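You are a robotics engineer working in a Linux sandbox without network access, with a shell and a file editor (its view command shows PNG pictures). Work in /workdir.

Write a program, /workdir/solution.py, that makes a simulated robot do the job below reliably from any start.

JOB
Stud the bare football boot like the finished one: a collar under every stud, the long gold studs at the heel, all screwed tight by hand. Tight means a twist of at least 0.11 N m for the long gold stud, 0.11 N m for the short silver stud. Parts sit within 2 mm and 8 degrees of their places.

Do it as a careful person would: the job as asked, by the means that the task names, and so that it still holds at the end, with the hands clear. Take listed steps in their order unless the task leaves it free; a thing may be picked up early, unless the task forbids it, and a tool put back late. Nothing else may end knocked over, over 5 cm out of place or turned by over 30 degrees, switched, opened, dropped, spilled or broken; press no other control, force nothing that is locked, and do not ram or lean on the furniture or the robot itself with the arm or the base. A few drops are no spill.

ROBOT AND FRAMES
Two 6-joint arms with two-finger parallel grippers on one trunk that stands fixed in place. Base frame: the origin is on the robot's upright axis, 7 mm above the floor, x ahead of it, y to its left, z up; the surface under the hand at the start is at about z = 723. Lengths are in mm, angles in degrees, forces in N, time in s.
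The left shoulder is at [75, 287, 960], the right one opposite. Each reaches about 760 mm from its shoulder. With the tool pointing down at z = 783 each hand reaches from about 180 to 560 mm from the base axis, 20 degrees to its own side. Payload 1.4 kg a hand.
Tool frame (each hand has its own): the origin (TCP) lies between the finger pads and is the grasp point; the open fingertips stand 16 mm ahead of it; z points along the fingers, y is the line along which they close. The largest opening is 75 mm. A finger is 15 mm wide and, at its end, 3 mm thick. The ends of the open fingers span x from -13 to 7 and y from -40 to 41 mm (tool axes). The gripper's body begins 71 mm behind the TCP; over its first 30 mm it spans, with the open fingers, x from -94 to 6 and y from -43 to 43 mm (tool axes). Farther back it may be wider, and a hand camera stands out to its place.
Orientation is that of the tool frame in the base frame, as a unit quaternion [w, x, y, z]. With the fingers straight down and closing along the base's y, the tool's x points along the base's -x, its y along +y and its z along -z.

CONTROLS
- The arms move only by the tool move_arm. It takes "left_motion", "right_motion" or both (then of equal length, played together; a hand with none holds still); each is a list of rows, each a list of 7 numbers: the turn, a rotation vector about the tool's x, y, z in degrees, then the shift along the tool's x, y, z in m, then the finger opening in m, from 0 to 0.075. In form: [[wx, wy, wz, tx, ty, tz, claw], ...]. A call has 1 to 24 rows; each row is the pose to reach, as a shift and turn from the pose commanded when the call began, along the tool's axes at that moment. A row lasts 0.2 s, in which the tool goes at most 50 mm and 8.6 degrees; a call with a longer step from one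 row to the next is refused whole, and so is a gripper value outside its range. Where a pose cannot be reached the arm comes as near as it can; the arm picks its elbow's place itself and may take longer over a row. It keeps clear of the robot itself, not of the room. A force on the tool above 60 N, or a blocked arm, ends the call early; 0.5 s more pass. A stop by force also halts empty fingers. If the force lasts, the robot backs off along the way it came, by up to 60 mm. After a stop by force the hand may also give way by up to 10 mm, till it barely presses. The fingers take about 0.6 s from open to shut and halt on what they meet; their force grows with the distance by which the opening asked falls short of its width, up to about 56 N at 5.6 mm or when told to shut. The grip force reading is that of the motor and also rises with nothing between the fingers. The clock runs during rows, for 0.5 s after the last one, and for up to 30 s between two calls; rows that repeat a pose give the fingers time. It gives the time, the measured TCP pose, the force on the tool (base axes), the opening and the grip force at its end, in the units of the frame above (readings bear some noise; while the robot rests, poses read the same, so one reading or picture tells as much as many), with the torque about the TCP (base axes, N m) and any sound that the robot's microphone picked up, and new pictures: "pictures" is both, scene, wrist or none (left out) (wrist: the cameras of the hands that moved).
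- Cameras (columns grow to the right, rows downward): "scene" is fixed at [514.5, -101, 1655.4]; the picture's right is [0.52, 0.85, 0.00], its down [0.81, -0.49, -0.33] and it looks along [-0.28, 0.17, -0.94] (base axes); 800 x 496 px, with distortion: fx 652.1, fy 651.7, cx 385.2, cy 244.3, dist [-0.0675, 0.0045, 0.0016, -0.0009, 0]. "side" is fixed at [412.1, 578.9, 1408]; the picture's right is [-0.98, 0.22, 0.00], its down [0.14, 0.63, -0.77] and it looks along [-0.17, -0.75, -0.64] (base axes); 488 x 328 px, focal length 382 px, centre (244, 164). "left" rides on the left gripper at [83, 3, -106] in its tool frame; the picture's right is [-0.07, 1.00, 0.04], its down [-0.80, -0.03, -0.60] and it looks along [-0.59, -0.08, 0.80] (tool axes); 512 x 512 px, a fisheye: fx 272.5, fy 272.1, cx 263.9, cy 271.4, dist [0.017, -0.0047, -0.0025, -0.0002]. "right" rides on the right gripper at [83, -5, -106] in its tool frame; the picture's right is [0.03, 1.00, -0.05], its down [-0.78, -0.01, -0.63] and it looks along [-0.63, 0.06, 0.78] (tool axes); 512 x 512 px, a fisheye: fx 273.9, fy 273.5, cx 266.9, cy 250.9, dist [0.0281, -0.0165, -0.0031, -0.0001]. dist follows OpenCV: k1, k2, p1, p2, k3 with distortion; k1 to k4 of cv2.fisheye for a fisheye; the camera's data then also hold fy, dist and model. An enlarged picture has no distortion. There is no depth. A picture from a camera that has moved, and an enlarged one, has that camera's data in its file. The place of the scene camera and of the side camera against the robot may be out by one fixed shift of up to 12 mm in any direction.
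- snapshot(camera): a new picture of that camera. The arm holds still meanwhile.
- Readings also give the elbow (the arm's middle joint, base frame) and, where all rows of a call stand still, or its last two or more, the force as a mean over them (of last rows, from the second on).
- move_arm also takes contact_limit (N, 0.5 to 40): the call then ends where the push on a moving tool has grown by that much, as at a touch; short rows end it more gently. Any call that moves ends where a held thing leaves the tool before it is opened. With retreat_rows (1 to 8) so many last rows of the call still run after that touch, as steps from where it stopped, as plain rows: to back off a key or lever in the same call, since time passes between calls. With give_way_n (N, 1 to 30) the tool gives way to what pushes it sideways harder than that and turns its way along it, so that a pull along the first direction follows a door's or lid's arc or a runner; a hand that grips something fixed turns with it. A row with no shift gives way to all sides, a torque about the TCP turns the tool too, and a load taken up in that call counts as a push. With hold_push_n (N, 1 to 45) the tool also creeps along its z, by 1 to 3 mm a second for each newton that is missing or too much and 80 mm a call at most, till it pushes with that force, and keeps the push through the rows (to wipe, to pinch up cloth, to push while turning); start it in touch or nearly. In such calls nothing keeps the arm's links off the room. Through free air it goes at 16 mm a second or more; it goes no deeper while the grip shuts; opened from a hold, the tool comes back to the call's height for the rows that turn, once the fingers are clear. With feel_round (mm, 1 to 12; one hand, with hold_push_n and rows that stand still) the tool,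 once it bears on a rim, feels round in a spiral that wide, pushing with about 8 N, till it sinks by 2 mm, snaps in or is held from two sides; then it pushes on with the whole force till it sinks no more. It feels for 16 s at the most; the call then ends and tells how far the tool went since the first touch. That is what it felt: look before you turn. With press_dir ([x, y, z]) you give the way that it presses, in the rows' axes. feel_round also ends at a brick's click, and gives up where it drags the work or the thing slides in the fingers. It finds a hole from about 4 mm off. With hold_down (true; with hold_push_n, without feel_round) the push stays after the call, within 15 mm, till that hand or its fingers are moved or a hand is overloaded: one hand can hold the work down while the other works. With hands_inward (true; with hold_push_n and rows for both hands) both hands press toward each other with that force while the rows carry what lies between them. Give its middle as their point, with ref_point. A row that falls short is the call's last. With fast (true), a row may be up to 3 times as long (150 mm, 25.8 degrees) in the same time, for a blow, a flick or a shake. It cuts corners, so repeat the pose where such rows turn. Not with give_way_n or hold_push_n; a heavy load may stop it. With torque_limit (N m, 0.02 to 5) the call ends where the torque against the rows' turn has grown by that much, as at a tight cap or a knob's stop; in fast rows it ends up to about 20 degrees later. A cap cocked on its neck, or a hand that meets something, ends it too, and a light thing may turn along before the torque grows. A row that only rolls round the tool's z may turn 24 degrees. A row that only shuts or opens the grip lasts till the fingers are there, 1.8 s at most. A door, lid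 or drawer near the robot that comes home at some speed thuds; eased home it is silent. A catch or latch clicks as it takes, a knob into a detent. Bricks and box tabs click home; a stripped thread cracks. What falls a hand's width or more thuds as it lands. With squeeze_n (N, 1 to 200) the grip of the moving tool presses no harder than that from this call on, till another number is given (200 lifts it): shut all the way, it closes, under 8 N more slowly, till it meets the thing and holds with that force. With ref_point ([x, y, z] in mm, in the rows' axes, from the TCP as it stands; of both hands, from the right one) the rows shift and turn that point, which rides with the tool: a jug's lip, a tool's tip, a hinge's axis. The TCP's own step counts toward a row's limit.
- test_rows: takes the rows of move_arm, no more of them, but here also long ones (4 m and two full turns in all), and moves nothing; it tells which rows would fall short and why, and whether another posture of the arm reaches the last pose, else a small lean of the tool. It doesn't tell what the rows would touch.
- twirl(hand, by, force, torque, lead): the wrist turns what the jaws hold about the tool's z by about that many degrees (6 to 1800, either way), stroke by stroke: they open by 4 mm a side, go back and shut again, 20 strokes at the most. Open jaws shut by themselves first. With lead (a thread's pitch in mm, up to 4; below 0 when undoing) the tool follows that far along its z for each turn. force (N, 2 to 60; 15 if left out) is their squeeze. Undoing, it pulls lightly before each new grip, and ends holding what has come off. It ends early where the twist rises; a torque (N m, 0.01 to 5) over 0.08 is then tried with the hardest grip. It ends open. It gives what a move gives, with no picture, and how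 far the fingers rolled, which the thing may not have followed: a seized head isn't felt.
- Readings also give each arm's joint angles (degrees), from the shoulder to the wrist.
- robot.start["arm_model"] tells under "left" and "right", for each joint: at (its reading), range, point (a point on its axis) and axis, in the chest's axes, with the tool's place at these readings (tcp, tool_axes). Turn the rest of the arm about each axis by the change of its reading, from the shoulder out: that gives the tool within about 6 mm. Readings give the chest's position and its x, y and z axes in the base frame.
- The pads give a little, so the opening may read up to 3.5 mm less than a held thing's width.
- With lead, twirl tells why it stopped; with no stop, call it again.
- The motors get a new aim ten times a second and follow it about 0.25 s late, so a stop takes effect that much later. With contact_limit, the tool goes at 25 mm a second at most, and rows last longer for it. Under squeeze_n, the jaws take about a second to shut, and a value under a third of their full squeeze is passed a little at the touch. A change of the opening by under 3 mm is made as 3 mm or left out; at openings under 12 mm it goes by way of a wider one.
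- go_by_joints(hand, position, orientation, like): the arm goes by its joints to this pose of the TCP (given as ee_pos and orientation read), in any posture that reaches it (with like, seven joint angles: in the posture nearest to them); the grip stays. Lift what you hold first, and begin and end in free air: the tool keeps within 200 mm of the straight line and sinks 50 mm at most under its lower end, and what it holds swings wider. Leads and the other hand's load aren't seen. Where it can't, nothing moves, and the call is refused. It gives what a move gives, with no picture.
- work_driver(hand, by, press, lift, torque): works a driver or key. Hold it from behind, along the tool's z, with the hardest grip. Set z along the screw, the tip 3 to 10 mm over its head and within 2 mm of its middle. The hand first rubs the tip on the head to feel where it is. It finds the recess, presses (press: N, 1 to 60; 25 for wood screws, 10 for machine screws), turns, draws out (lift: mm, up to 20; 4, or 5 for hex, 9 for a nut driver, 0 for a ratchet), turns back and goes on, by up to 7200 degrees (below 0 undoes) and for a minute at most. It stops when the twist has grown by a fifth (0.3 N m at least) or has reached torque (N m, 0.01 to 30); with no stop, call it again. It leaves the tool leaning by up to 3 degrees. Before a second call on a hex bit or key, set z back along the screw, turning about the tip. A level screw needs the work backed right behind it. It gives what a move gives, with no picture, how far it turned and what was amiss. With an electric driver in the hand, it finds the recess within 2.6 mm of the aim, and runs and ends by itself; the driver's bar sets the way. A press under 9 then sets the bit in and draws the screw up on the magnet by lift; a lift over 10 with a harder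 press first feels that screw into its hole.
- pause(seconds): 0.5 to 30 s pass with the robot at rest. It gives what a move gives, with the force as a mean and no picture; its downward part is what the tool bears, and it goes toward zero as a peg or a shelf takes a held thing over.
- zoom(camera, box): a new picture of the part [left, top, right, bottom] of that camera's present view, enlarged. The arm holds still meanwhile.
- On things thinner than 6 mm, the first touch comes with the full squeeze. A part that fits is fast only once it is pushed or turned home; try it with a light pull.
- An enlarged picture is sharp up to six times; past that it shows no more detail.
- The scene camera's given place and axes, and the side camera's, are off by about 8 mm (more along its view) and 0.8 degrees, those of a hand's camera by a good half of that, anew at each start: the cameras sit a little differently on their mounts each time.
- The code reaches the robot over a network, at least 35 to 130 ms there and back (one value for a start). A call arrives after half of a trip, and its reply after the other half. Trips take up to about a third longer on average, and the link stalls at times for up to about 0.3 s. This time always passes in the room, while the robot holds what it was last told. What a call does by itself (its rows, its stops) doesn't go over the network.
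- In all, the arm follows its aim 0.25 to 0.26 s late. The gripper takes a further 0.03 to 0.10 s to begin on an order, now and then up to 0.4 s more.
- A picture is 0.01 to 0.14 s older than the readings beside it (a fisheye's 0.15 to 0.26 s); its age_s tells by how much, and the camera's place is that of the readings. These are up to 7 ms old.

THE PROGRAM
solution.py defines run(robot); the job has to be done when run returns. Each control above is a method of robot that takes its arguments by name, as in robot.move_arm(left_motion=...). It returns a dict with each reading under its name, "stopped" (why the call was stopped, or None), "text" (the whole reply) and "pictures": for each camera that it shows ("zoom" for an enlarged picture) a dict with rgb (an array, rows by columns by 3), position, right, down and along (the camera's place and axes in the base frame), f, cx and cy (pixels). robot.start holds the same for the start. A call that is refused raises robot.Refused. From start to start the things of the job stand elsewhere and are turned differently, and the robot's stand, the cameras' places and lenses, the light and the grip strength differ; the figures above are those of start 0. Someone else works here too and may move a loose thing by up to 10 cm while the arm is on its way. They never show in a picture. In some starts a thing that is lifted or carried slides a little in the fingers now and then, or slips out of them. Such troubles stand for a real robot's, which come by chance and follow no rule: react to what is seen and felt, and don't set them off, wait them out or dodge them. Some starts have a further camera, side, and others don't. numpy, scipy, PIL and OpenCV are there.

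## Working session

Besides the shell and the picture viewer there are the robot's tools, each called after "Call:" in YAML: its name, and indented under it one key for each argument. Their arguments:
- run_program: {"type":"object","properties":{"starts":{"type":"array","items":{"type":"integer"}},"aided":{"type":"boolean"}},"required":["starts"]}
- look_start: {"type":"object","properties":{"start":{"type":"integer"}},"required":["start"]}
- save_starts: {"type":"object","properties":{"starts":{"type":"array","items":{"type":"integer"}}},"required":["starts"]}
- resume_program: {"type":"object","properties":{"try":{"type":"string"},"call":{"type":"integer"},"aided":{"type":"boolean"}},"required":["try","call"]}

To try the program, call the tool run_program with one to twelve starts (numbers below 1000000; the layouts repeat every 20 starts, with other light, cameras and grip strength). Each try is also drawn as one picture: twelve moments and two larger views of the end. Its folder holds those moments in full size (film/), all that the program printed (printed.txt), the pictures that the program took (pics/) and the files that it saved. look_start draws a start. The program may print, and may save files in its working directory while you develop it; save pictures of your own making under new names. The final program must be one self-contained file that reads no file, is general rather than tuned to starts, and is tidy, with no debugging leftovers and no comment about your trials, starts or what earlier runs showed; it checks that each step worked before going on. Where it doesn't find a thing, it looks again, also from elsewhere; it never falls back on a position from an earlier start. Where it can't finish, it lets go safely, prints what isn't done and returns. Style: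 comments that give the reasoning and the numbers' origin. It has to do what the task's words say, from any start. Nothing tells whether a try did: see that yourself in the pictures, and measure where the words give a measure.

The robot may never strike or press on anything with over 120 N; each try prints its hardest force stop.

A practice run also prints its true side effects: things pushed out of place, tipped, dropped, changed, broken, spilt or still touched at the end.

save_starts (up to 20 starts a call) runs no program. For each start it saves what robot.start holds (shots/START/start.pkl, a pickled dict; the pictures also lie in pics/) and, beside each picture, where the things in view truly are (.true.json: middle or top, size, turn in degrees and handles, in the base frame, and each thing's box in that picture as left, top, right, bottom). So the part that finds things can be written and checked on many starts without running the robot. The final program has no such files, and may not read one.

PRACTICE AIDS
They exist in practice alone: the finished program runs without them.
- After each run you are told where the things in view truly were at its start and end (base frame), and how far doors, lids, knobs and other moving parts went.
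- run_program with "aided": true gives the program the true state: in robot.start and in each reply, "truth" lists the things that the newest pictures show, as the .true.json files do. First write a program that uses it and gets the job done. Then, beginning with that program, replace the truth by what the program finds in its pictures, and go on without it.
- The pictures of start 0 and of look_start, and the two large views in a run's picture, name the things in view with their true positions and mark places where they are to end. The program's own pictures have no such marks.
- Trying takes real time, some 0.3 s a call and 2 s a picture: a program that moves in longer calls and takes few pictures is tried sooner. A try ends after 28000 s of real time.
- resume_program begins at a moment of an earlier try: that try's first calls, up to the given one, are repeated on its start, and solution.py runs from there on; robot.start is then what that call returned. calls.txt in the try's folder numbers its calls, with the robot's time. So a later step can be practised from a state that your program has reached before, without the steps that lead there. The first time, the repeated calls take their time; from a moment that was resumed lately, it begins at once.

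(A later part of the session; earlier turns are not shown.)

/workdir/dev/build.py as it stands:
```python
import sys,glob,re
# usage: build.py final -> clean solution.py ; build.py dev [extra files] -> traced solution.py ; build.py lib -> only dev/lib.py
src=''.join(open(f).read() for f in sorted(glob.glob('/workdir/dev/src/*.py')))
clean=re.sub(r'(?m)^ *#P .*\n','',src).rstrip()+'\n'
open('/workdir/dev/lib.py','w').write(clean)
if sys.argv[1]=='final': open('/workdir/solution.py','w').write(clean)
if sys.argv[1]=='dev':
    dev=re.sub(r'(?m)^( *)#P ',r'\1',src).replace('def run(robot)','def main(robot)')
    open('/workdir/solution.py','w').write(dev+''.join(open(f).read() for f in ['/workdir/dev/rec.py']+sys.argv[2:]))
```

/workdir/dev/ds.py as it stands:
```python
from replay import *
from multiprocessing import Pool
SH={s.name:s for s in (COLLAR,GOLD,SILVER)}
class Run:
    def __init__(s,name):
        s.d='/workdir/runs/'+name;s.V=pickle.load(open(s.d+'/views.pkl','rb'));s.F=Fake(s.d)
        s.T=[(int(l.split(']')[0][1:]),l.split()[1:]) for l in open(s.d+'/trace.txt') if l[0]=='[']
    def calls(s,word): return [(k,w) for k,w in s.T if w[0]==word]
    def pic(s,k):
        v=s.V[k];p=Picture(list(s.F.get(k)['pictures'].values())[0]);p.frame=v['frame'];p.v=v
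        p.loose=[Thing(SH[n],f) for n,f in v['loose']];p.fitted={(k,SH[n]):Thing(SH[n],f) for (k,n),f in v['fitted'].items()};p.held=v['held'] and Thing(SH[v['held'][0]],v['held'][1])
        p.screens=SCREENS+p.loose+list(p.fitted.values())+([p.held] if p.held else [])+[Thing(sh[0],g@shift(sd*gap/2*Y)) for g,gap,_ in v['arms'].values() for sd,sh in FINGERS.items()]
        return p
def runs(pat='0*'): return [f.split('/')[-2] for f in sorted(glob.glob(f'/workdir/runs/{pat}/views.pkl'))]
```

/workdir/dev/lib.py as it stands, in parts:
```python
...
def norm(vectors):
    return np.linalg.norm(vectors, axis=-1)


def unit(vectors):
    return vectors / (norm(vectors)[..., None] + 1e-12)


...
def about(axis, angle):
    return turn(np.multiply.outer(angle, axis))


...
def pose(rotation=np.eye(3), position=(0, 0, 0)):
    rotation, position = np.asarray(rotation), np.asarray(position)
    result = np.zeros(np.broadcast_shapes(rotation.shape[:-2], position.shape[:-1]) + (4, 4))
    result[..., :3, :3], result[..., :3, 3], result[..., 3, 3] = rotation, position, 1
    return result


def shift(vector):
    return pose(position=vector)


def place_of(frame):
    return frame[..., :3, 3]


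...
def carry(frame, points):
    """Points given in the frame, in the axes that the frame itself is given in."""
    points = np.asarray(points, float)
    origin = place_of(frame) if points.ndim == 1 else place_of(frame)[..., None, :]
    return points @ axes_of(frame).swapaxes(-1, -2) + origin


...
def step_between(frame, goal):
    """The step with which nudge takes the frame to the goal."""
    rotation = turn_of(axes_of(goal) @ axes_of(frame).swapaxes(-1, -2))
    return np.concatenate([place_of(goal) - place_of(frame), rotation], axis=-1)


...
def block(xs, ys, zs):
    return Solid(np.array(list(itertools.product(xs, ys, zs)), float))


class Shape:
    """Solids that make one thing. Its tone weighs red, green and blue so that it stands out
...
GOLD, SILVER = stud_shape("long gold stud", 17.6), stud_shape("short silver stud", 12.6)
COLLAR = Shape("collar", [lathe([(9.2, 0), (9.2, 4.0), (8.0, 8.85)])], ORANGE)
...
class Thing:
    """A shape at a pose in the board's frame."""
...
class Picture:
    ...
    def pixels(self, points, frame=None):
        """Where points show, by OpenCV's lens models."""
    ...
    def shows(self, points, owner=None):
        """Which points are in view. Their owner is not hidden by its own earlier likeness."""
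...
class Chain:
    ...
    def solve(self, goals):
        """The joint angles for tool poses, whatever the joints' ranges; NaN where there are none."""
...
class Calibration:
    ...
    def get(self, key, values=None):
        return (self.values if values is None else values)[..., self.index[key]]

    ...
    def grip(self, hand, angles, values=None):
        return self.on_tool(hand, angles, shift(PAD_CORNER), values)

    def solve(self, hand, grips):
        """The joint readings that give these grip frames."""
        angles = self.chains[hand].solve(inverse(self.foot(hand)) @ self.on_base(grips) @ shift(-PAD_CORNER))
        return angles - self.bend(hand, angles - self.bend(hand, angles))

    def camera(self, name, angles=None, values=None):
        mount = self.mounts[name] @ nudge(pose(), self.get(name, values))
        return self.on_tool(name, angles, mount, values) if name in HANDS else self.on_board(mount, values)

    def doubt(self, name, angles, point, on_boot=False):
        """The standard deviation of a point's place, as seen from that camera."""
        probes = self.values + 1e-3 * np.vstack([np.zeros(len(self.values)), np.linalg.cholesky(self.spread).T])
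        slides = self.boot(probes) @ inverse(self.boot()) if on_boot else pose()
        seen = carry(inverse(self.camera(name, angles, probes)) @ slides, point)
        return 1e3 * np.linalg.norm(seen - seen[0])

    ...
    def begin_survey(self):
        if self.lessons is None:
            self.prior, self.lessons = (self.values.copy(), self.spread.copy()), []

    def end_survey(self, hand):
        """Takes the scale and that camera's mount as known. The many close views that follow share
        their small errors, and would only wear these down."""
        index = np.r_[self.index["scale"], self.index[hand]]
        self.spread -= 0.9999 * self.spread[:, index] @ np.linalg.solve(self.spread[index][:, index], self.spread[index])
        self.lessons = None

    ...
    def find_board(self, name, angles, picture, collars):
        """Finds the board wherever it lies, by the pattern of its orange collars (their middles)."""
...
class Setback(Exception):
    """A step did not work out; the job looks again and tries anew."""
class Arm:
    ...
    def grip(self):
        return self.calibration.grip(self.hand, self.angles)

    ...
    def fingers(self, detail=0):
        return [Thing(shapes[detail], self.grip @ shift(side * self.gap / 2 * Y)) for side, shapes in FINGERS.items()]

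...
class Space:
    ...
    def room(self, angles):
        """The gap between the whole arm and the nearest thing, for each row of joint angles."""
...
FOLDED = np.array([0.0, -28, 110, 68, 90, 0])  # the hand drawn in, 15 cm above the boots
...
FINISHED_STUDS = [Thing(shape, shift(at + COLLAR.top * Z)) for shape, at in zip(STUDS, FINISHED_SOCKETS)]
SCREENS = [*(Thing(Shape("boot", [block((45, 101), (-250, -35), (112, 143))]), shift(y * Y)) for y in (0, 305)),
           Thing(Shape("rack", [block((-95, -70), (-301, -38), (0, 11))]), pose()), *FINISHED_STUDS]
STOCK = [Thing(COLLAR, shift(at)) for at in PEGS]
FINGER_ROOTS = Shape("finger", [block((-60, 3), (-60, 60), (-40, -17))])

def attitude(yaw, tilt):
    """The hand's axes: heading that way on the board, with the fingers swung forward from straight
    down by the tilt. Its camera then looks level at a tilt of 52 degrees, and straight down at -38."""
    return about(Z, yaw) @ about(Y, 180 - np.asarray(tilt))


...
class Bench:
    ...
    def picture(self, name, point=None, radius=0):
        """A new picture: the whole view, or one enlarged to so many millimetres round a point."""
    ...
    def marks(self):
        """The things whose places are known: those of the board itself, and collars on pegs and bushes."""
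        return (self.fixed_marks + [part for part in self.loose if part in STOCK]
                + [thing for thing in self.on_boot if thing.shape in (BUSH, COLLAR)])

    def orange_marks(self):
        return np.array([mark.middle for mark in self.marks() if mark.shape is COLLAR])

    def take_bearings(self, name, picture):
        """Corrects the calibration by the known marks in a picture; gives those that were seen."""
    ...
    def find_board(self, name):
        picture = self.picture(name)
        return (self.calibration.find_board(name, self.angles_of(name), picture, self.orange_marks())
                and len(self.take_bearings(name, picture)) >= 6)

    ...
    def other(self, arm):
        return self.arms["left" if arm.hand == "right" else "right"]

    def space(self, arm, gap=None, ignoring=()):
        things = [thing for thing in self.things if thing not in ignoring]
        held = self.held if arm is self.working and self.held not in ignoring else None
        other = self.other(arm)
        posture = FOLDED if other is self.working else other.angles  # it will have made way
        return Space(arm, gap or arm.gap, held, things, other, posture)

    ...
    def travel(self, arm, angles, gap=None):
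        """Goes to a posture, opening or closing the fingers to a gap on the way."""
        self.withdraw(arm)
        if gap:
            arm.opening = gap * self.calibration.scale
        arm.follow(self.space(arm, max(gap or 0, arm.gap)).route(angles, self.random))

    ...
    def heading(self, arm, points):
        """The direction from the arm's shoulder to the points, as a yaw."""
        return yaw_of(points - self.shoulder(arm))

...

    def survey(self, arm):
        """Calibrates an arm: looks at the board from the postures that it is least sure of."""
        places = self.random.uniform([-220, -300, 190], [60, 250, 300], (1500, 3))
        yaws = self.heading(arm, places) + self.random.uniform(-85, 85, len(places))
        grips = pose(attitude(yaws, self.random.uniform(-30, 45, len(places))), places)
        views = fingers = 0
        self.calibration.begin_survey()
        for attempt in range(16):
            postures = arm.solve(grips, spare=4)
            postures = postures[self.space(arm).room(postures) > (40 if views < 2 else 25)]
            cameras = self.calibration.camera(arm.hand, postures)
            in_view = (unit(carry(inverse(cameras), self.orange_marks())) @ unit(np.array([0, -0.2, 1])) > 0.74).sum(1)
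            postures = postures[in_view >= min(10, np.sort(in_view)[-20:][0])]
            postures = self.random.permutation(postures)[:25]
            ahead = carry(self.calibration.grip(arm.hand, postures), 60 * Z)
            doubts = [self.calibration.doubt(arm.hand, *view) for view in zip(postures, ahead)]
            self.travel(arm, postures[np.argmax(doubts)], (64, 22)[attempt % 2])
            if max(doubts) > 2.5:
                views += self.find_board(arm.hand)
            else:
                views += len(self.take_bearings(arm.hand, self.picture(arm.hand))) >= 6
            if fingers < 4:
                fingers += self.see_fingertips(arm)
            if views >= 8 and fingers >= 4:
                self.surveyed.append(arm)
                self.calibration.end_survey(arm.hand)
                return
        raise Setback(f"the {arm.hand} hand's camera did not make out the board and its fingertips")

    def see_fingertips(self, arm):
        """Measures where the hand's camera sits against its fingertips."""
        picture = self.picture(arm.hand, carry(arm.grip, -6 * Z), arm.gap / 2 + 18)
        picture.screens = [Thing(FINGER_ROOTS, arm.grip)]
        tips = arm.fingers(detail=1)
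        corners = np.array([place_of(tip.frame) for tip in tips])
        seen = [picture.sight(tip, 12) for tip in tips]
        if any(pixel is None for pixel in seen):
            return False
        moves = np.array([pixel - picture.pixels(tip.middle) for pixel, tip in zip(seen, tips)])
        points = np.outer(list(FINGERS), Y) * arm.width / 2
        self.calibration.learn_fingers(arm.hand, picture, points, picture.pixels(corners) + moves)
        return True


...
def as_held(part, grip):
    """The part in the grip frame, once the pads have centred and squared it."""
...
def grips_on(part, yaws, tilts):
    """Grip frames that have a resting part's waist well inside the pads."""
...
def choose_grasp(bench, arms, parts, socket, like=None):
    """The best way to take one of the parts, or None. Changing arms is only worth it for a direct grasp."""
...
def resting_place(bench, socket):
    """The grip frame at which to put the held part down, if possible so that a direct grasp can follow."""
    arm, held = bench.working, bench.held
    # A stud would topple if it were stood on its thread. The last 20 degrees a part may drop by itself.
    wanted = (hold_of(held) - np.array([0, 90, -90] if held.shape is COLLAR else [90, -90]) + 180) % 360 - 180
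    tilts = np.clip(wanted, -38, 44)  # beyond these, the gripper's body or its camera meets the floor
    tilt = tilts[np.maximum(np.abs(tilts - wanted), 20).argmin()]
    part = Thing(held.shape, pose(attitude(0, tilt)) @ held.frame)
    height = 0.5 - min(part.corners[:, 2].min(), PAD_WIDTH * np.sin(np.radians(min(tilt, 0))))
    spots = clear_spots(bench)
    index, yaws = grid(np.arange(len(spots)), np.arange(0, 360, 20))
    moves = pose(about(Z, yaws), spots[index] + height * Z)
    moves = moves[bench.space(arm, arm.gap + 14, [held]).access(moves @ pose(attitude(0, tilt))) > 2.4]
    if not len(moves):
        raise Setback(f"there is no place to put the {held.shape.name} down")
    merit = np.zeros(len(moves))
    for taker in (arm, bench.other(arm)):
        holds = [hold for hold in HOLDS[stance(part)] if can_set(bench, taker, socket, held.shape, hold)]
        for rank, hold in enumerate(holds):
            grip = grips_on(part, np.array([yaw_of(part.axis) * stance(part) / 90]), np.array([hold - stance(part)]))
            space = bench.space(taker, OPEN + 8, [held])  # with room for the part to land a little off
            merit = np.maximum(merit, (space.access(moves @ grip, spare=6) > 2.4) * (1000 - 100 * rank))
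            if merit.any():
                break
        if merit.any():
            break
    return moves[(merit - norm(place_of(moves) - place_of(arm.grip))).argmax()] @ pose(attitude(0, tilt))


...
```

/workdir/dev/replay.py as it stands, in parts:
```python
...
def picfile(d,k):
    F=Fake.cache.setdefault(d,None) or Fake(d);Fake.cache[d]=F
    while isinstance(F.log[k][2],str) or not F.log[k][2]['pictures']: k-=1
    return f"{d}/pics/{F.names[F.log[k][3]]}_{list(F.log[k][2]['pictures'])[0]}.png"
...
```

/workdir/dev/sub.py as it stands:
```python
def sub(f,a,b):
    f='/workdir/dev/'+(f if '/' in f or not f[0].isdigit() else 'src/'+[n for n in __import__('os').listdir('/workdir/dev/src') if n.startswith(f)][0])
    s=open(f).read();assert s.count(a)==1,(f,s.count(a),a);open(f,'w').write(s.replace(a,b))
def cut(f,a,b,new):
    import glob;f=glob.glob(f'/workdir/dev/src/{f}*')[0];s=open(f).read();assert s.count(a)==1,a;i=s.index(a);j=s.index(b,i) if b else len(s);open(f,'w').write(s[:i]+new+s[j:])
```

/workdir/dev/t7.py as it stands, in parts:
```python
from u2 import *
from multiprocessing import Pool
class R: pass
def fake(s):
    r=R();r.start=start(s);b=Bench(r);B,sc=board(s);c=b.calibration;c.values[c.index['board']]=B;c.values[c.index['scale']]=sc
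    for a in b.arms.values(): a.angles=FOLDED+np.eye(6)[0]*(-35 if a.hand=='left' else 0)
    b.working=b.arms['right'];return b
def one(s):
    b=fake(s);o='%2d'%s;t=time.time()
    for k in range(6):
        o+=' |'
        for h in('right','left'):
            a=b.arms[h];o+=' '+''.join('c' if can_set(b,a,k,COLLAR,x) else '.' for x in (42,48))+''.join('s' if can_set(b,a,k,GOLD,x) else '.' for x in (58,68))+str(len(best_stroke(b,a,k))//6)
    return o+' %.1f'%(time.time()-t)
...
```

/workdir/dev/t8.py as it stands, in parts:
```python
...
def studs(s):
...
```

View /tmp/m.png

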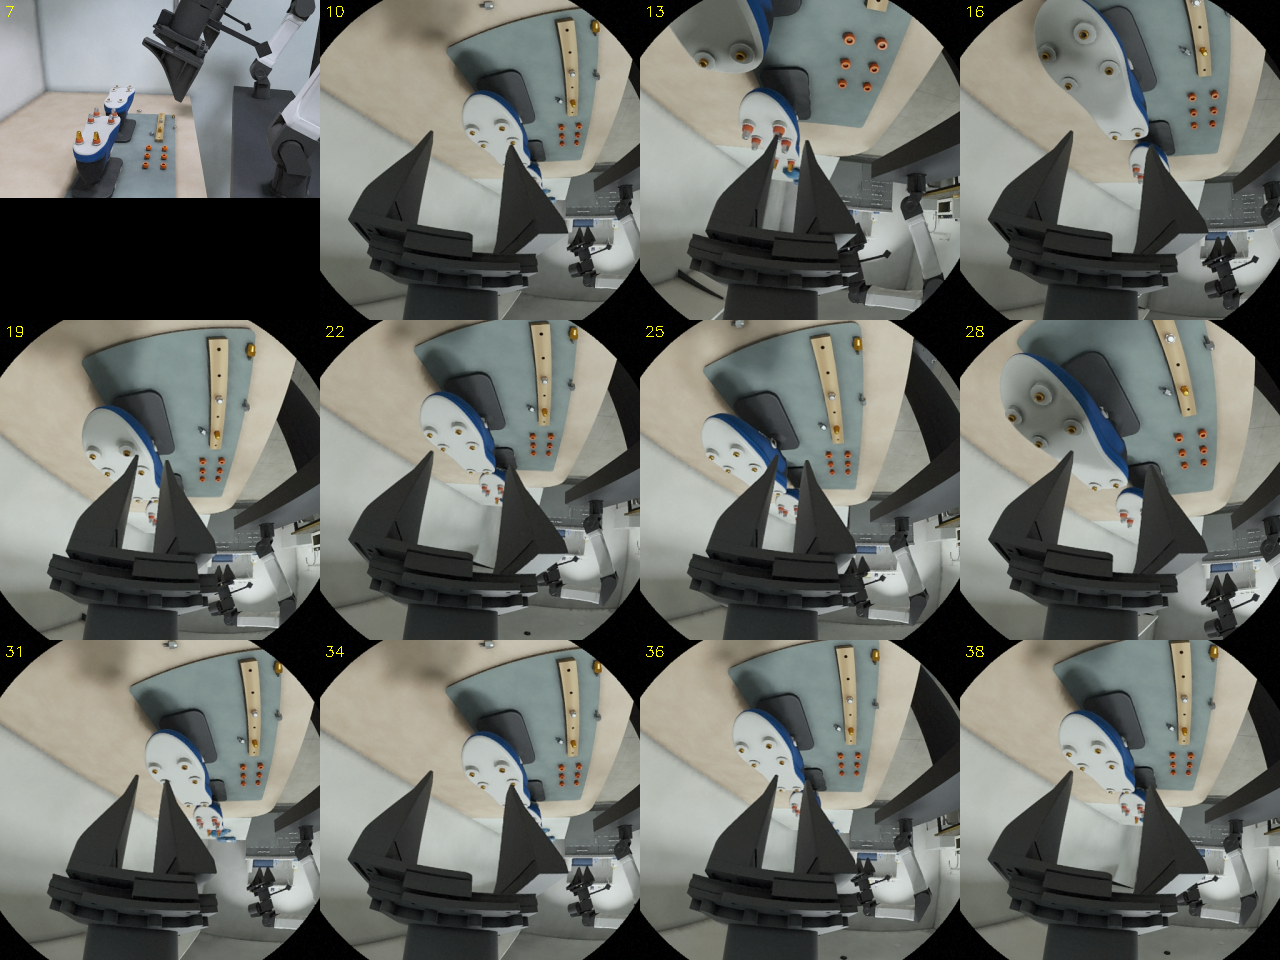

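```bash
cd /workdir && cat > /tmp/e.py <<'EOF'
from sub import *
cut('70','    def survey(self','    def see_fingertips','''    def collars_in_view(self, arm, posture):
        """How many collars the hand's camera would show well inside its picture, apart and past the fingers."""
        lens, collars = self.lenses[arm.hand], self.orange_marks()
        lens.frame = self.calibration.camera(arm.hand, posture)
        lens.screens = [*BOOT_SCREENS, Thing(BOTH_FINGERS, self.calibration.grip(arm.hand, posture))]
        ways = unit(collars - place_of(lens.frame))
        return (lens.shows(collars) & (ways @ lens.frame[:3, 2] > 0.68) & (ways[:, 2] < -0.35)).sum()

    def survey(self, arm):
        """Calibrates an arm: looks at the board from the postures that it is least sure of."""
        places = self.random.uniform([-220, -300, 190], [100, 280, 320], (3000, 3))
        yaws = self.heading(arm, places) + self.random.uniform(-95, 95, len(places))
        grips = pose(attitude(yaws, self.random.uniform(-30, 45, len(places))), places)
        views = fingers = 0
        self.calibration.begin_survey()
        for attempt in range(20):
            postures = arm.solve(self.random.permutation(grips), spare=4)
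            postures = postures[self.space(arm, 64).room(postures) > (40 if views < 2 else 25)]
            counts = np.array([self.collars_in_view(arm, posture) for posture in postures])
            postures = postures[np.argsort(-np.minimum(counts, 12 if views < 2 else 9), kind="stable")[:20]]
            ahead = carry(self.calibration.grip(arm.hand, postures), 60 * Z)
            doubts = [self.calibration.doubt(arm.hand, *view) for view in zip(postures, ahead)]
            self.travel(arm, postures[np.argmax(doubts)], (64, 22)[attempt % 2])
            #P P('  view', arm.angles.round(), max(doubts), self.collars_in_view(arm, arm.angles), views, fingers)
            unsure = max(doubts) > 2.5
            if self.find_board(arm.hand) if unsure else len(self.take_bearings(arm.hand, self.picture(arm.hand))) > 5:
                views += 1
            grips = grips[norm(step_between(arm.grip, grips)) > 50]  # no view is taken twice
            if fingers < 4:
                fingers += self.see_fingertips(arm)
            if views >= 8 and fingers >= 4:
                self.surveyed.append(arm)
                self.calibration.end_survey(arm.hand)
                #P P('SURVEY', arm.hand, attempt, 'scale', self.calibration.scale * 100, 'board', self.calibration.get('board'), 'eye', self.calibration.get(arm.hand), 'fr', arm.friction.mean(0))
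                return
        raise Setback(f"the {arm.hand} hand's camera did not make out the board and its fingertips")

''')
cut('70','SCREENS = [*(Thing','STOCK =','''BOOT_SCREENS = [Thing(Shape("boot", [block((45, 101), (-250, -35), (112, 143))]), shift(y * Y)) for y in (0, 305)]
SCREENS = [*BOOT_SCREENS, Thing(Shape("rack", [block((-95, -70), (-301, -38), (0, 11))]), pose()), *FINISHED_STUDS]
''')
sub('70','''FINGER_ROOTS =''','''BOTH_FINGERS = Shape("finger", [block((-60, 5), (-38, 38), (-70, 3))])
FINGER_ROOTS =''')
EOF
dev/py /tmp/e.py; python3 dev/build.py lib
cat > /tmp/a3.py <<'EOF'
from t7 import *
def one(s):
    o='%2d'%s
    for h in ('right','left'):
        b=fake(s);arm=b.arms[h];b.working=arm;arm.angles=FOLDED;b.other(arm).angles=FOLDED-35*np.eye(6)[0];t=time.time()
        places = b.random.uniform([-220, -300, 190], [100, 280, 320], (3000, 3))
        yaws = b.heading(arm, places) + b.random.uniform(-95, 95, len(places))
        grips = pose(attitude(yaws, b.random.uniform(-30, 45, len(places))), places)
        P=arm.solve(grips,spare=4);room=b.space(arm,64).room(P);P=P[room>25];room=room[room>25]
        c=np.array([b.collars_in_view(arm,p) for p in P])
        o+=f' | {len(P)} 12:{((c>=12)&(room>40)).sum()} 9:{(c>=9).sum()} sd {P[c>=9].std(0).round() if (c>=9).any() else 0} {time.time()-t:.1f}s'
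    return o
if __name__=='__main__': print('\n'.join(Pool(2).map(one,range(20))))
EOF
timeout 500 dev/py /tmp/a3.py
```

```text
 0 | 606 12:4 9:91 sd [15. 18. 18.  9. 16. 39.] 0.6s | 767 12:7 9:111 sd [19. 16. 16.  9. 15. 46.] 0.7s
 1 | 778 12:18 9:162 sd [15. 17. 18. 10. 15. 39.] 0.7s | 822 12:10 9:145 sd [19. 16. 16.  9. 16. 50.] 0.7s
 2 | 707 12:3 9:93 sd [17. 16. 14.  9. 13. 41.] 0.7s | 662 12:6 9:95 sd [17. 16. 16.  9. 14. 44.] 0.6s
 3 | 775 12:12 9:115 sd [17. 17. 17.  8. 15. 40.] 0.8s | 441 12:14 9:97 sd [14. 14. 14. 10. 13. 35.] 0.5s
 4 | 861 12:18 9:130 sd [18. 16. 16.  8. 15. 42.] 0.7s | 423 12:6 9:79 sd [13. 13. 15. 10. 14. 38.] 0.5s
 5 | 779 12:9 9:88 sd [19. 17. 16.  7. 14. 39.] 0.7s | 273 12:13 9:72 sd [12. 12. 15. 10. 15. 33.] 0.3s
 6 | 297 12:3 9:25 sd [13. 11. 15.  9. 19. 33.] 0.4s | 458 12:12 9:97 sd [15. 15. 15.  9. 15. 34.] 0.5s
 7 | 631 12:5 9:71 sd [17. 15. 14.  7. 14. 37.] 0.6s | 583 12:11 9:116 sd [19. 17. 17.  9. 15. 41.] 0.6s
 8 | 657 12:7 9:60 sd [15. 15. 14.  7. 12. 36.] 0.6s | 676 12:1 9:70 sd [22. 16. 14.  7. 16. 44.] 0.7s
 9 | 745 12:7 9:59 sd [20. 15. 14.  6. 12. 39.] 0.7s | 427 12:6 9:91 sd [14. 14. 15.  9. 14. 41.] 0.5s
10 | 534 12:4 9:70 sd [16. 14. 15. 10. 17. 37.] 0.5s | 601 12:12 9:107 sd [17. 15. 16.  9. 15. 41.] 0.6s
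11 | 371 12:3 9:47 sd [12. 15. 17.  9. 19. 34.] 0.4s | 759 12:0 9:45 sd [23. 15. 13.  5. 14. 49.] 0.7s
12 | 207 12:0 9:17 sd [10. 10. 12.  8. 18. 31.] 0.3s | 751 12:9 9:111 sd [19. 16. 16. 10. 17. 44.] 0.7s
13 | 389 12:9 9:42 sd [13. 12. 15. 10. 18. 37.] 0.4s | 494 12:31 9:151 sd [14. 15. 17. 11. 17. 44.] 0.5s
14 | 805 12:16 9:142 sd [16. 17. 17.  9. 14. 40.] 0.7s | 807 12:12 9:155 sd [19. 17. 17. 10. 16. 49.] 0.7s
15 | 534 12:9 9:87 sd [13. 16. 18. 10. 18. 37.] 0.5s | 766 12:4 9:92 sd [18. 15. 16.  8. 14. 46.] 0.7s
16 | 396 12:0 9:40 sd [12. 14. 17.  8. 16. 33.] 0.4s | 798 12:3 9:66 sd [21. 15. 13.  7. 13. 46.] 0.7s
17 | 493 12:3 9:60 sd [14. 15. 17.  8. 16. 36.] 0.5s | 773 12:2 9:75 sd [23. 15. 14.  7. 15. 47.] 0.7s
18 | 596 12:18 9:83 sd [16. 14. 16.  8. 17. 38.] 0.6s | 562 12:12 9:108 sd [16. 15. 16. 10. 16. 43.] 0.5s
19 | 332 12:2 9:30 sd [12. 15. 19.  9. 20. 35.] 0.4s | 561 12:14 9:110 sd [18. 16. 15.  9. 16. 40.] 0.5s
```

```bash
cd /workdir && cat > /tmp/e.py <<'EOF'
from sub import *
cut('70','    def collars_in_view(self','    def see_fingertips','''    def marks_in_view(self, arm, posture):
        """Which marks the hand's camera would show from above, well inside its picture and past the fingers."""
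        lens, points = self.lenses[arm.hand], np.array([mark.middle for mark in self.marks()])
        lens.frame = self.calibration.camera(arm.hand, posture)
        lens.screens = [*BOOT_SCREENS, Thing(BOTH_FINGERS, self.calibration.grip(arm.hand, posture))]
        ways = unit(points - place_of(lens.frame))
        return lens.shows(points) & (ways @ lens.frame[:3, 2] > 0.68) & (ways[:, 2] < -0.35)

    def next_view(self, arm, grips, early):
        """The posture that the calibration is least sure of, among those in which it can take its bearings,
        and whether that has to be by the pattern of the collars: outlines are only found within some mm."""
        postures = arm.solve(self.random.permutation(grips), spare=4)
        postures = postures[self.space(arm, 64).room(postures) > (40 if early else 25)]
        shown = np.array([self.marks_in_view(arm, posture) for posture in postures])
        collars = shown @ np.int32([mark.shape is COLLAR for mark in self.marks()])
        by_pattern = np.argsort(-np.minimum(collars, 12 if early else 9), kind="stable")[:12]
        postures = postures[np.r_[by_pattern, np.nonzero(shown.sum(1) >= 10)[0][:30]]]
        ahead = carry(self.calibration.grip(arm.hand, postures), 60 * Z)
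        doubts = np.array([self.calibration.doubt(arm.hand, *view) for view in zip(postures, ahead)])
        best = (doubts * ((doubts < 3.5) | (np.arange(len(doubts)) < len(by_pattern)))).argmax()
        #P P('  view', postures[best].round(), doubts[best], np.median(doubts), self.marks_in_view(arm, postures[best]).sum())
        return postures[best], doubts[best] >= 3.5

    def survey(self, arm):
        """Calibrates an arm: looks at the board from eight postures, and four times at the fingertips."""
        places = self.random.uniform([-220, -300, 190], [100, 280, 320], (2500, 3))
        yaws = self.heading(arm, places) + self.random.uniform(-95, 95, len(places))
        grips = pose(attitude(yaws, self.random.uniform(-30, 45, len(places))), places)
        views = fingers = 0
        self.calibration.begin_survey()
        for attempt in range(20):
            posture, by_pattern = self.next_view(arm, grips, views < 2)
            self.travel(arm, posture, (64, 22)[attempt % 2])
            grips = grips[norm(step_between(arm.grip, grips)) > 50]  # no view is taken twice
            if by_pattern:
                views += self.find_board(arm.hand)
            else:
                views += len(self.take_bearings(arm.hand, self.picture(arm.hand))) >= 6
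            if fingers < 4:
                fingers += self.see_fingertips(arm)
            #P P('   views', views, fingers)
            if views >= 8 and fingers >= 4:
                self.surveyed.append(arm)
                self.calibration.end_survey(arm.hand)
                #P P('SURVEY', arm.hand, attempt, 'scale', self.calibration.scale * 100, 'board', self.calibration.get('board'), 'eye', self.calibration.get(arm.hand), 'fr', arm.friction.mean(0))
                return
        raise Setback(f"the {arm.hand} hand's camera did not make out the board and its fingertips")

''')
EOF
dev/py /tmp/e.py; python3 dev/build.py lib
cat > /tmp/a4.py <<'EOF'
from ds import *
r=Run('018_start21');ks=[k for k,v in r.V.items() if v['name']=='scene' and v['point'] is None];print(ks)
k=ks[1];v=r.V[k]
class R:pass
rob=R();rob.start=r.F.start;b=Bench(rob);c=b.calibration
n=len(c.values);i=c.index['boot'];c.values=np.insert(v['values'],i[0],[0,0,0]);c.lessons=None
for key in('board','scale'): c.spread[c.index[key],c.index[key]]*=1e-5
for _ in range(2):
    p=r.pic(k);p.frame=c.camera('scene');t=time.time();s=b.take_bearings('scene',p);print([m.shape.name for m in s],c.get('scene'),time.time()-t)
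im=cv2.imread(picfile(r.d,k))
for m in b.marks(): cv2.circle(im,tuple(np.int32(p.pixels(m.middle).round())),2,(0,255,0),-1)
cv2.imwrite('/tmp/m.png',im)
EOF
timeout 200 dev/py /tmp/a4.py;  time timeout 500 dev/py dev/t8.py
```

```text
[5, 39, 41, 148, 150, 197, 199, 216, 218, 234, 236, 252, 254, 270, 272, 289, 291]
['collar', 'hole', 'hole', 'hole', 'hole', 'hole', 'hole', 'collar', 'collar', 'collar', 'collar', 'collar', 'collar', 'bush', 'bush', 'bush', 'bush', 'bush', 'bush'] [ 1.48 -2.63 -6.88  0.87  0.35  0.21] 0.07370710372924805
['collar', 'hole', 'hole', 'hole', 'hole', 'hole', 'hole', 'collar', 'collar', 'collar', 'collar', 'collar', 'collar', 'bush', 'bush', 'bush', 'bush', 'bush', 'bush'] [ 1.33 -2.6  -6.92  0.87  0.36  0.21] 0.054337501525878906
 0 long g [-107. -110.    6.] base [311. -54.] axis -80 lean 90  [(138, 41, 80, 8), (137, 41, 80, 8)]
 2 short  [-124. -273.    6.] base [ 226. -269.] axis -179 lean 90  [(134, 33, 160, -18), (147, 33, 60, 44)]
 4 long g [ -56. -223.    6.] base [ 395. -296.] axis -97 lean 90  [(135, 41, 100, 15), None]
 5 short  [ -52. -128.    6.] base [ 417. -254.] axis 109 lean 90  [(129, 41, 240, 15), None]
 7 long g [ -58. -107.    6.] base [ 395. -105.] axis -60 lean 90  [(132, 41, 60, 15), (134, 41, 60, 15)]
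 7 short  [ -58. -174.    6.] base [ 402. -170.] axis -56 lean 90  [(138, 41, 60, 15), (162, 29, 50, 44)]
 8 long g [-104.  -88.    6.] base [307. -70.] axis -74 lean 90  [None, (148, 41, 260, 0)]
 9 short  [ -12. -156.    6.] base [ 353. -278.] axis 2 lean 90  [(138, 33, 320, 44), None]
15 short  [-112. -164.    6.] base [345. -86.] axis -85 lean 90  [(131, 41, 90, 15), (132, 41, 80, 8)]
16 long g [-110. -179.    6.] base [340. -52.] axis 114 lean 90  [(131, 41, 250, 8), (133, 41, 250, 8)]
17 long g [-107.  -84.    6.] base [315.  10.] axis -89 lean 90  [(137, 41, 90, 15), (138, 41, 90, 15)]
17 short  [ -50. -170.    6.] base [386. -65.] axis 132 lean 90  [(125, 33, 210, 30), (125, 33, 210, 30)]
19 short  [ -54. -158.    6.] base [489. -83.] axis -80 lean 90  [(127, 41, 80, 15), (135, 41, 80, 30)]
19 short  [  -1. -164.    6.] base [543. -80.] axis 73 lean 90  [(141, 41, 280, 44), (142, 41, 280, 44)]

real	1m2.558s
user	1m56.490s
sys	0m0.684s
```

View /tmp/m.png

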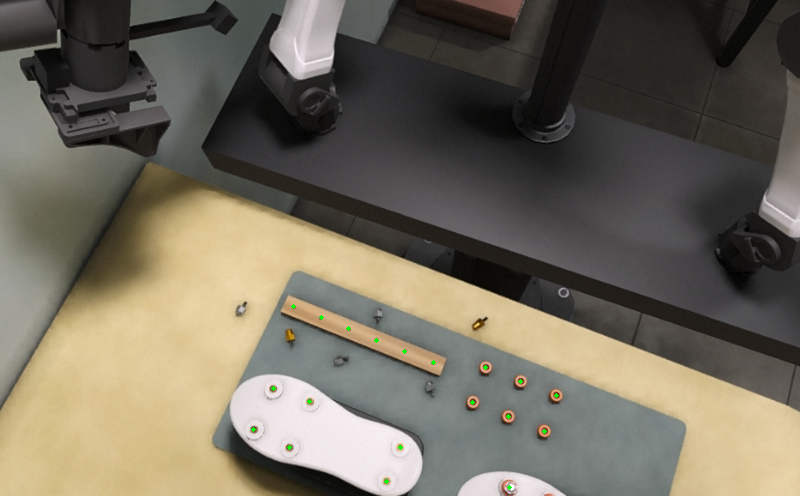

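```bash
cd /workdir && cat > /tmp/a5.py <<'EOF'
from t8 import *
import lib
old=lib.clear_spots
def one(s):
    o='%2d'%s
    for lim in(-200,-160):
      lib.clear_spots=lambda b:old(b)[old(b)[:,0]>lim]
      o+=' ||'
      for h in('right','left'):
        b=fake(s);b.loose=[p for p,_ in studs(s)];b.working=arm=b.arms[h];arm.angles=FOLDED;b.other(arm).angles=FOLDED-35*np.eye(6)[0];arm.width=11.5
        p=Thing(GOLD,pose(about(Y,-90),[0,0,6]));b.held=as_held(p,grips_on(p,np.array([0.]),np.array([8.]))[0]);o+=' '
        for k in(0,2,4):
            try: g=resting_place(b,k)
            except Setback: o+='X';continue
            q=Thing(GOLD,g@b.held.frame);held,b.held=b.held,None;b.loose.append(q);gr=choose_grasp(b,[arm,b.other(arm)],[q],k);b.loose.pop();b.held=held
            o+=(gr.arm.hand[0] if gr and gr.direct else '-')
        o+=str(place_of(g)[:2].round())
    return o
if __name__=='__main__': print('\n'.join(Pool(2).map(one,range(20))))
EOF
time timeout 570 dev/py /tmp/a5.py
```

```text
 0 || rrr[ -91. -340.] lrl[-119.  220.] || rrr[ -91. -340.] l-l[-119.  220.]
 1 || rrr[ -91. -340.] lrl[-119.  220.] || rrr[ -91. -340.] lrl[-119.  220.]
 2 || rrr[ -35. -260.] lrl[-119.  220.] || rrr[ -35. -260.] lrl[-119.  220.]
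 3 || rrr[-175. -140.] lrl[-175.  220.] || rrr[ -63. -340.] lrl[-119.  220.]
 4 || rrr[-175. -260.] rrr[-119.  180.] || rrr[-147. -340.] rrr[-119.  180.]
 5 || rrr[-175. -220.] rrr[-175.  220.] || rrr[-147. -340.] rrr[-119.  180.]
 6 || rrr[-175. -300.] lrl[-175.  220.] || rrr[-147. -340.] l-l[-119.  220.]
 7 || rrr[-175. -300.] lrl[-119.  220.] || rrr[-147. -340.] lrl[-119.  220.]
 8 || rrr[-147. -340.] lrl[-91. 220.] || rrr[-147. -340.] l-l[-91. 220.]
 9 || rrr[ -91. -340.] rrr[-91. 180.] || rrr[ -91. -340.] rrr[-91. 180.]
10 || rrr[-175. -300.] lrl[-119.  220.] || rrr[-147. -340.] lrl[-119.  220.]
11 || rrr[-175. -380.] lll[-119.  180.] || rrr[-147. -380.] lll[-119.  180.]
12 || lrr[-175. -380.] lrl[-175.  140.] || -rr[-147. -380.] l-l[-119.  180.]
13 || rrr[-175. -340.] lrl[-175.  220.] || rrr[-147. -340.] l-l[-119.  220.]
14 || rrr[ -35. -260.] l-l[-119.  220.] || rrr[ -35. -260.] l-l[-119.  220.]
15 || rrr[-147. -380.] lrl[-175.  220.] || rrr[-147. -380.] l-l[-119.  220.]
16 || rrr[-175. -380.] lll[-119.  180.] || rrr[-147. -380.] lll[-119.  180.]
17 || rrr[-175. -380.] lll[-91. 220.] || rrr[-147. -380.] lll[-91. 220.]
18 || rrr[-175. -300.] lrl[-175.  220.] || rrr[-147. -340.] l-l[-119.  220.]
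19 || rrr[-175. -300.] lrl[-119.  220.] || rrr[-147. -340.] l-l[-119.  220.]
real	1m38.283s
user	2m57.116s
sys	0m0.950s
```

```bash
cd /workdir && cat > /tmp/e.py <<'EOF'
from sub import *
sub('80','''    return moves[(merit - norm(place_of(moves) - place_of(arm.grip))).argmax()] @ pose(attitude(0, tilt))''','''    merit -= norm(place_of(moves) - place_of(arm.grip)) + 200 * (moves[:, 0, 3] < -160)  # not by the table's edge
    return moves[merit.argmax()] @ pose(attitude(0, tilt))''')
EOF
dev/py /tmp/e.py; python3 dev/build.py dev; python3 -m pyflakes dev/lib.py 2>&1 | head; grep -n "SOCKETS" dev/lib.py | cut -c1-140
```

```text
python3.13: No module named pyflakes
207:SOCKETS = np.array([[72.9 + side * half, y, 149.1] for side in (1, -1)
210:FINISHED_SOCKETS = SOCKETS + 305.0 * Y
570:        middle = SOCKETS.mean(0)
939:                 box((37, 109), (-274, -190), (106, 146), 35), *(post(at, 11.5, 140, at[2]) for at in SOCKETS)])
942:BARE_BOOT = np.vstack([BOOT, STAND, *(post(socket, 4.7, 140, socket[2] + BUSH.top) for socket in SOCKETS)])
945:    *(post(socket, 9.2, 140, socket[2] + COLLAR.top + GOLD.top) for socket in FINISHED_SOCKETS),
1165:FINISHED_COLLARS = [Thing(COLLAR, shift(at)) for at in FINISHED_SOCKETS]
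1166:FINISHED_STUDS = [Thing(shape, shift(at + COLLAR.top * Z)) for shape, at in zip(STUDS, FINISHED_SOCKETS)]
1193:        self.bushes = [Thing(BUSH, shift(at)) for at in SOCKETS]
1267:        slide = calibration.boot() @ shift(SOCKETS[0]) @ inverse(self.bushes[0].frame)
1848:    return part.frame[2, 3] - SOCKETS[0, 2]
2074:    order = np.argsort(-norm(SOCKETS - bench.shoulder(bench.arms["right"])))
```

Call:
run_program:
  starts: [32,34,35,37]

```text
start 32: the program ran to its end; ended at 2140 s after 2074 calls; force stops 0; side effects: fb collar5 is still touched; picture: runs/019_start32/film.png
truly, at the start (base frame, mm): stud collar middle [380.0, 282.0, 750.0], turned -81.0 degrees; stud collar middle [388.0, 229.0, 750.0], turned -81.0 degrees; stud collar middle [397.0, 176.0, 750.0], turned -81.0 degrees; stud collar middle [433.0, 290.0, 750.0], turned -81.0 degrees; stud collar middle [441.0, 237.0, 750.0], turned -81.0 degrees; stud collar middle [449.0, 185.0, 750.0], turned -81.0 degrees; long gold stud middle [394.0, 92.0, 746.0], turned -6.0 degrees; long gold stud middle [425.0, -105.0, 746.0], turned 90.0 degrees; short silver stud middle [355.0, 36.0, 738.0], turned 10.0 degrees; short silver stud middle [418.0, 17.0, 751.0], turned 173.0 degrees; short silver stud middle [488.0, 15.0, 746.0], turned -50.0 degrees; short silver stud middle [506.0, -135.0, 746.0], turned -126.0 degrees; finished football boot middle [549.0, 347.0, 828.0], turned -81.0 degrees; boot work board middle [502.0, 178.0, 742.0], turned -81.0 degrees; bare football boot middle [597.0, 46.0, 818.0], turned -81.0 degrees
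truly, at the end (base frame, mm): stud collar middle [573.0, 14.0, 895.0], turned -54.0 degrees; stud collar middle [634.0, -25.0, 895.0], turned -140.0 degrees; stud collar middle [602.0, 142.0, 895.0], turned -73.0 degrees; stud collar middle [630.0, 23.0, 895.0], turned -92.0 degrees; stud collar middle [561.0, 135.0, 895.0], turned -77.0 degrees; stud collar middle [573.0, 14.0, 907.0], turned -102.0 degrees; long gold stud middle [394.0, 93.0, 746.0], turned -6.0 degrees; long gold stud middle [425.0, -105.0, 746.0], turned 90.0 degrees; short silver stud middle [355.0, 36.0, 738.0], turned 10.0 degrees; short silver stud middle [418.0, 17.0, 751.0], turned 173.0 degrees; short silver stud middle [488.0, 15.0, 746.0], turned -50.0 degrees; short silver stud middle [506.0, -135.0, 746.0], turned -126.0 degrees; bare football boot middle [597.0, 46.0, 818.0], turned -81.0 degrees; boot work board middle [502.0, 178.0, 742.0], turned -81.0 degrees; finished football boot middle [549.0, 347.0, 828.0], turned -81.0 degrees
far heel: a collar does not go over its bush
near heel: the fingers did not get down to their place
far middle: a collar does not go over its bush
far middle: a collar does not go over its bush
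near middle: the fingers did not get down to their place
near middle: a collar could not be lined up with its socket
near middle: a collar could not be lined up with its socket
near middle: a collar could not be lined up with its socket
^^^^^^^
RuntimeError: too many setbacks

start 34: the program ran to its end; ended at 966 s after 1014 calls; force stops 0; side effects: none; picture: runs/019_start34/film.png
truly, at the start (base frame, mm): stud collar middle [316.0, 128.0, 740.0], turned -91.0 degrees; stud collar middle [315.0, 77.0, 740.0], turned -91.0 degrees; stud collar middle [314.0, 25.0, 740.0], turned -91.0 degrees; stud collar middle [367.0, 128.0, 740.0], turned -91.0 degrees; stud collar middle [367.0, 76.0, 740.0], turned -91.0 degrees; stud collar middle [366.0, 24.0, 740.0], turned -91.0 degrees; long gold stud middle [370.0, -88.0, 736.0], turned -84.0 degrees; long gold stud middle [319.0, -341.0, 728.0], turned 154.0 degrees; short silver stud middle [381.0, -14.0, 736.0], turned -51.0 degrees; short silver stud middle [333.0, -132.0, 744.0], turned -91.0 degrees; short silver stud middle [364.0, -158.0, 736.0], turned -7.0 degrees; short silver stud middle [365.0, -330.0, 728.0], turned 33.0 degrees; finished football boot middle [488.0, 163.0, 816.0], turned -91.0 degrees; bare football boot middle [484.0, -133.0, 805.0], turned -91.0 degrees; boot work board middle [415.0, 9.0, 732.0], turned -91.0 degrees
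truly, at the end (base frame, mm): stud collar middle [505.0, -42.0, 880.0], turned -131.0 degrees; stud collar middle [465.0, -41.0, 880.0], turned -116.0 degrees; stud collar middle [314.0, 25.0, 740.0], turned -91.0 degrees; stud collar middle [508.0, -207.0, 880.0], turned -150.0 degrees; stud collar middle [511.0, -160.0, 880.0], turned -115.0 degrees; stud collar middle [615.0, -333.0, 730.0], turned 153.0 degrees; long gold stud middle [370.0, -88.0, 736.0], turned -84.0 degrees; long gold stud middle [319.0, -341.0, 728.0], turned 154.0 degrees; short silver stud middle [381.0, -14.0, 736.0], turned -51.0 degrees; short silver stud middle [333.0, -132.0, 744.0], turned -91.0 degrees; short silver stud middle [364.0, -158.0, 736.0], turned -7.0 degrees; short silver stud middle [365.0, -330.0, 728.0], turned 33.0 degrees
far heel: a collar did not stay on its socket
far middle: a collar does not go over its bush
far middle: a collar does not go over its bush
near middle: the fingers did not get down to their place
near middle: no hand can get at a collar
near middle: no hand can get at a collar
near middle: no hand can get at a collar
near middle: no hand can get at a collar
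^^^^^^^
RuntimeError: too many setbacks

start 35: the program ran to its end; ended at 3727 s after 2907 calls; force stops 0; side effects: none; picture: runs/019_start35/film.png
truly, at the start (base frame, mm): stud collar middle [370.0, 193.0, 745.0], turned -94.0 degrees; stud collar middle [367.0, 141.0, 745.0], turned -94.0 degrees; stud collar middle [364.0, 88.0, 745.0], turned -94.0 degrees; stud collar middle [423.0, 190.0, 745.0], turned -94.0 degrees; stud collar middle [420.0, 137.0, 745.0], turned -94.0 degrees; stud collar middle [416.0, 84.0, 745.0], turned -94.0 degrees; long gold stud middle [333.0, -23.0, 741.0], turned 145.0 degrees; long gold stud middle [402.0, -163.0, 741.0], turned -32.0 degrees; short silver stud middle [292.0, 43.0, 732.0], turned -128.0 degrees; short silver stud middle [345.0, -86.0, 741.0], turned 1.0 degrees; short silver stud middle [372.0, -118.0, 749.0], turned 35.0 degrees; short silver stud middle [334.0, -189.0, 741.0], turned -83.0 degrees; finished football boot middle [548.0, 220.0, 822.0], turned -94.0 degrees; bare football boot middle [528.0, -82.0, 811.0], turned -94.0 degrees; boot work board middle [466.0, 67.0, 737.0], turned -94.0 degrees
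truly, at the end (base frame, mm): stud collar middle [514.0, 14.0, 888.0], turned -53.0 degrees; stud collar middle [555.0, -110.0, 888.0], turned -135.0 degrees; stud collar middle [497.0, -153.0, 888.0], turned -131.0 degrees; stud collar middle [497.0, -106.0, 888.0], turned -136.0 degrees; stud collar middle [548.0, -158.0, 888.0], turned -132.0 degrees; stud collar middle [556.0, 11.0, 888.0], turned -111.0 degrees; long gold stud middle [556.0, 11.0, 896.0], turned 108.0 degrees; long gold stud middle [514.0, 14.0, 896.0], turned 101.0 degrees; short silver stud middle [497.0, -106.0, 893.0], turned 112.0 degrees; short silver stud middle [497.0, -154.0, 893.0], turned 122.0 degrees; short silver stud middle [555.0, -110.0, 893.0], turned 39.0 degrees; short silver stud middle [548.0, -157.0, 893.0], turned 89.0 degrees
far heel: a collar does not go over its bush
far middle: a collar does not go over its bush
far toe: a collar does not go over its bush
far heel: long gold stud on its collar, twisted with 0.34 N m
near heel: long gold stud on its collar, twisted with 0.34 N m
far middle: short silver stud on its collar, twisted with 0.37 N m
far toe: short silver stud on its collar, twisted with 0.34 N m
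near middle: short silver stud on its collar, twisted with 0.36 N m
near toe: short silver stud on its collar, twisted with 0.38 N m
All six studs are on their collars and tight.

start 37: the program ran to its end; ended at 3098 s after 2226 calls; force stops 0; side effects: fb stud4 is still touched; picture: runs/019_start37/film.png
truly, at the start (base frame, mm): stud collar middle [283.0, 211.0, 754.0], turned -81.0 degrees; stud collar middle [292.0, 159.0, 754.0], turned -81.0 degrees; stud collar middle [300.0, 108.0, 754.0], turned -81.0 degrees; stud collar middle [335.0, 220.0, 754.0], turned -81.0 degrees; stud collar middle [344.0, 168.0, 754.0], turned -81.0 degrees; stud collar middle [352.0, 116.0, 754.0], turned -81.0 degrees; long gold stud middle [315.0, 10.0, 749.0], turned 11.0 degrees; long gold stud middle [438.0, -154.0, 749.0], turned -152.0 degrees; short silver stud middle [248.0, 44.0, 741.0], turned 12.0 degrees; short silver stud middle [348.0, -46.0, 757.0], turned -69.0 degrees; short silver stud middle [386.0, -65.0, 749.0], turned -128.0 degrees; short silver stud middle [463.0, -222.0, 741.0], turned -123.0 degrees; finished football boot middle [449.0, 278.0, 831.0], turned -81.0 degrees; boot work board middle [405.0, 110.0, 745.0], turned -81.0 degrees; bare football boot middle [499.0, -19.0, 820.0], turned -81.0 degrees
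truly, at the end (base frame, mm): stud collar middle [529.0, -43.0, 896.0], turned -130.0 degrees; stud collar middle [376.0, -246.0, 743.0], turned -65.0 degrees; stud collar middle [464.0, 69.0, 896.0], turned -78.0 degrees; stud collar middle [532.0, -90.0, 896.0], turned -118.0 degrees; stud collar middle [505.0, 75.0, 896.0], turned -104.0 degrees; stud collar middle [472.0, -50.0, 896.0], turned -71.0 degrees; long gold stud middle [464.0, 70.0, 904.0], turned -134.0 degrees; long gold stud middle [505.0, 76.0, 904.0], turned -142.0 degrees; short silver stud middle [472.0, -50.0, 902.0], turned 175.0 degrees; short silver stud middle [529.0, -43.0, 902.0], turned 22.0 degrees; short silver stud middle [482.0, -98.0, 914.0], turned -154.0 degrees; short silver stud middle [533.0, -90.0, 902.0], turned -140.0 degrees; bare football boot middle [497.0, -19.0, 820.0], turned -82.0 degrees; boot work board middle [405.0, 111.0, 745.0], turned -81.0 degrees; finished football boot middle [450.0, 279.0, 831.0], turned -81.0 degrees
far heel: a collar does not go over its bush
far heel: a long gold stud is no longer where it was seen
far heel: long gold stud on its collar, twisted with 0.35 N m
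near heel: long gold stud on its collar, twisted with 0.34 N m
far middle: short silver stud on its collar, twisted with 0.36 N m
far toe: short silver stud on its collar, twisted with 0.33 N m
near middle: short silver stud on its collar, twisted with 0.34 N m
near toe: the left arm did not get to its aim: stopped in row 3 (left hand): the held thing left the tool; the commanded pose is now the measured one
near toe: a short silver stud is not on its socket
near toe: the short silver stud no longer sits well in the fingers
near toe: the short silver stud no longer sits well in the fingers
near toe: a short silver stud is no longer where it was seen
near toe: a collar is gone from its socket
^^^^^^^
RuntimeError: too many setbacks
```

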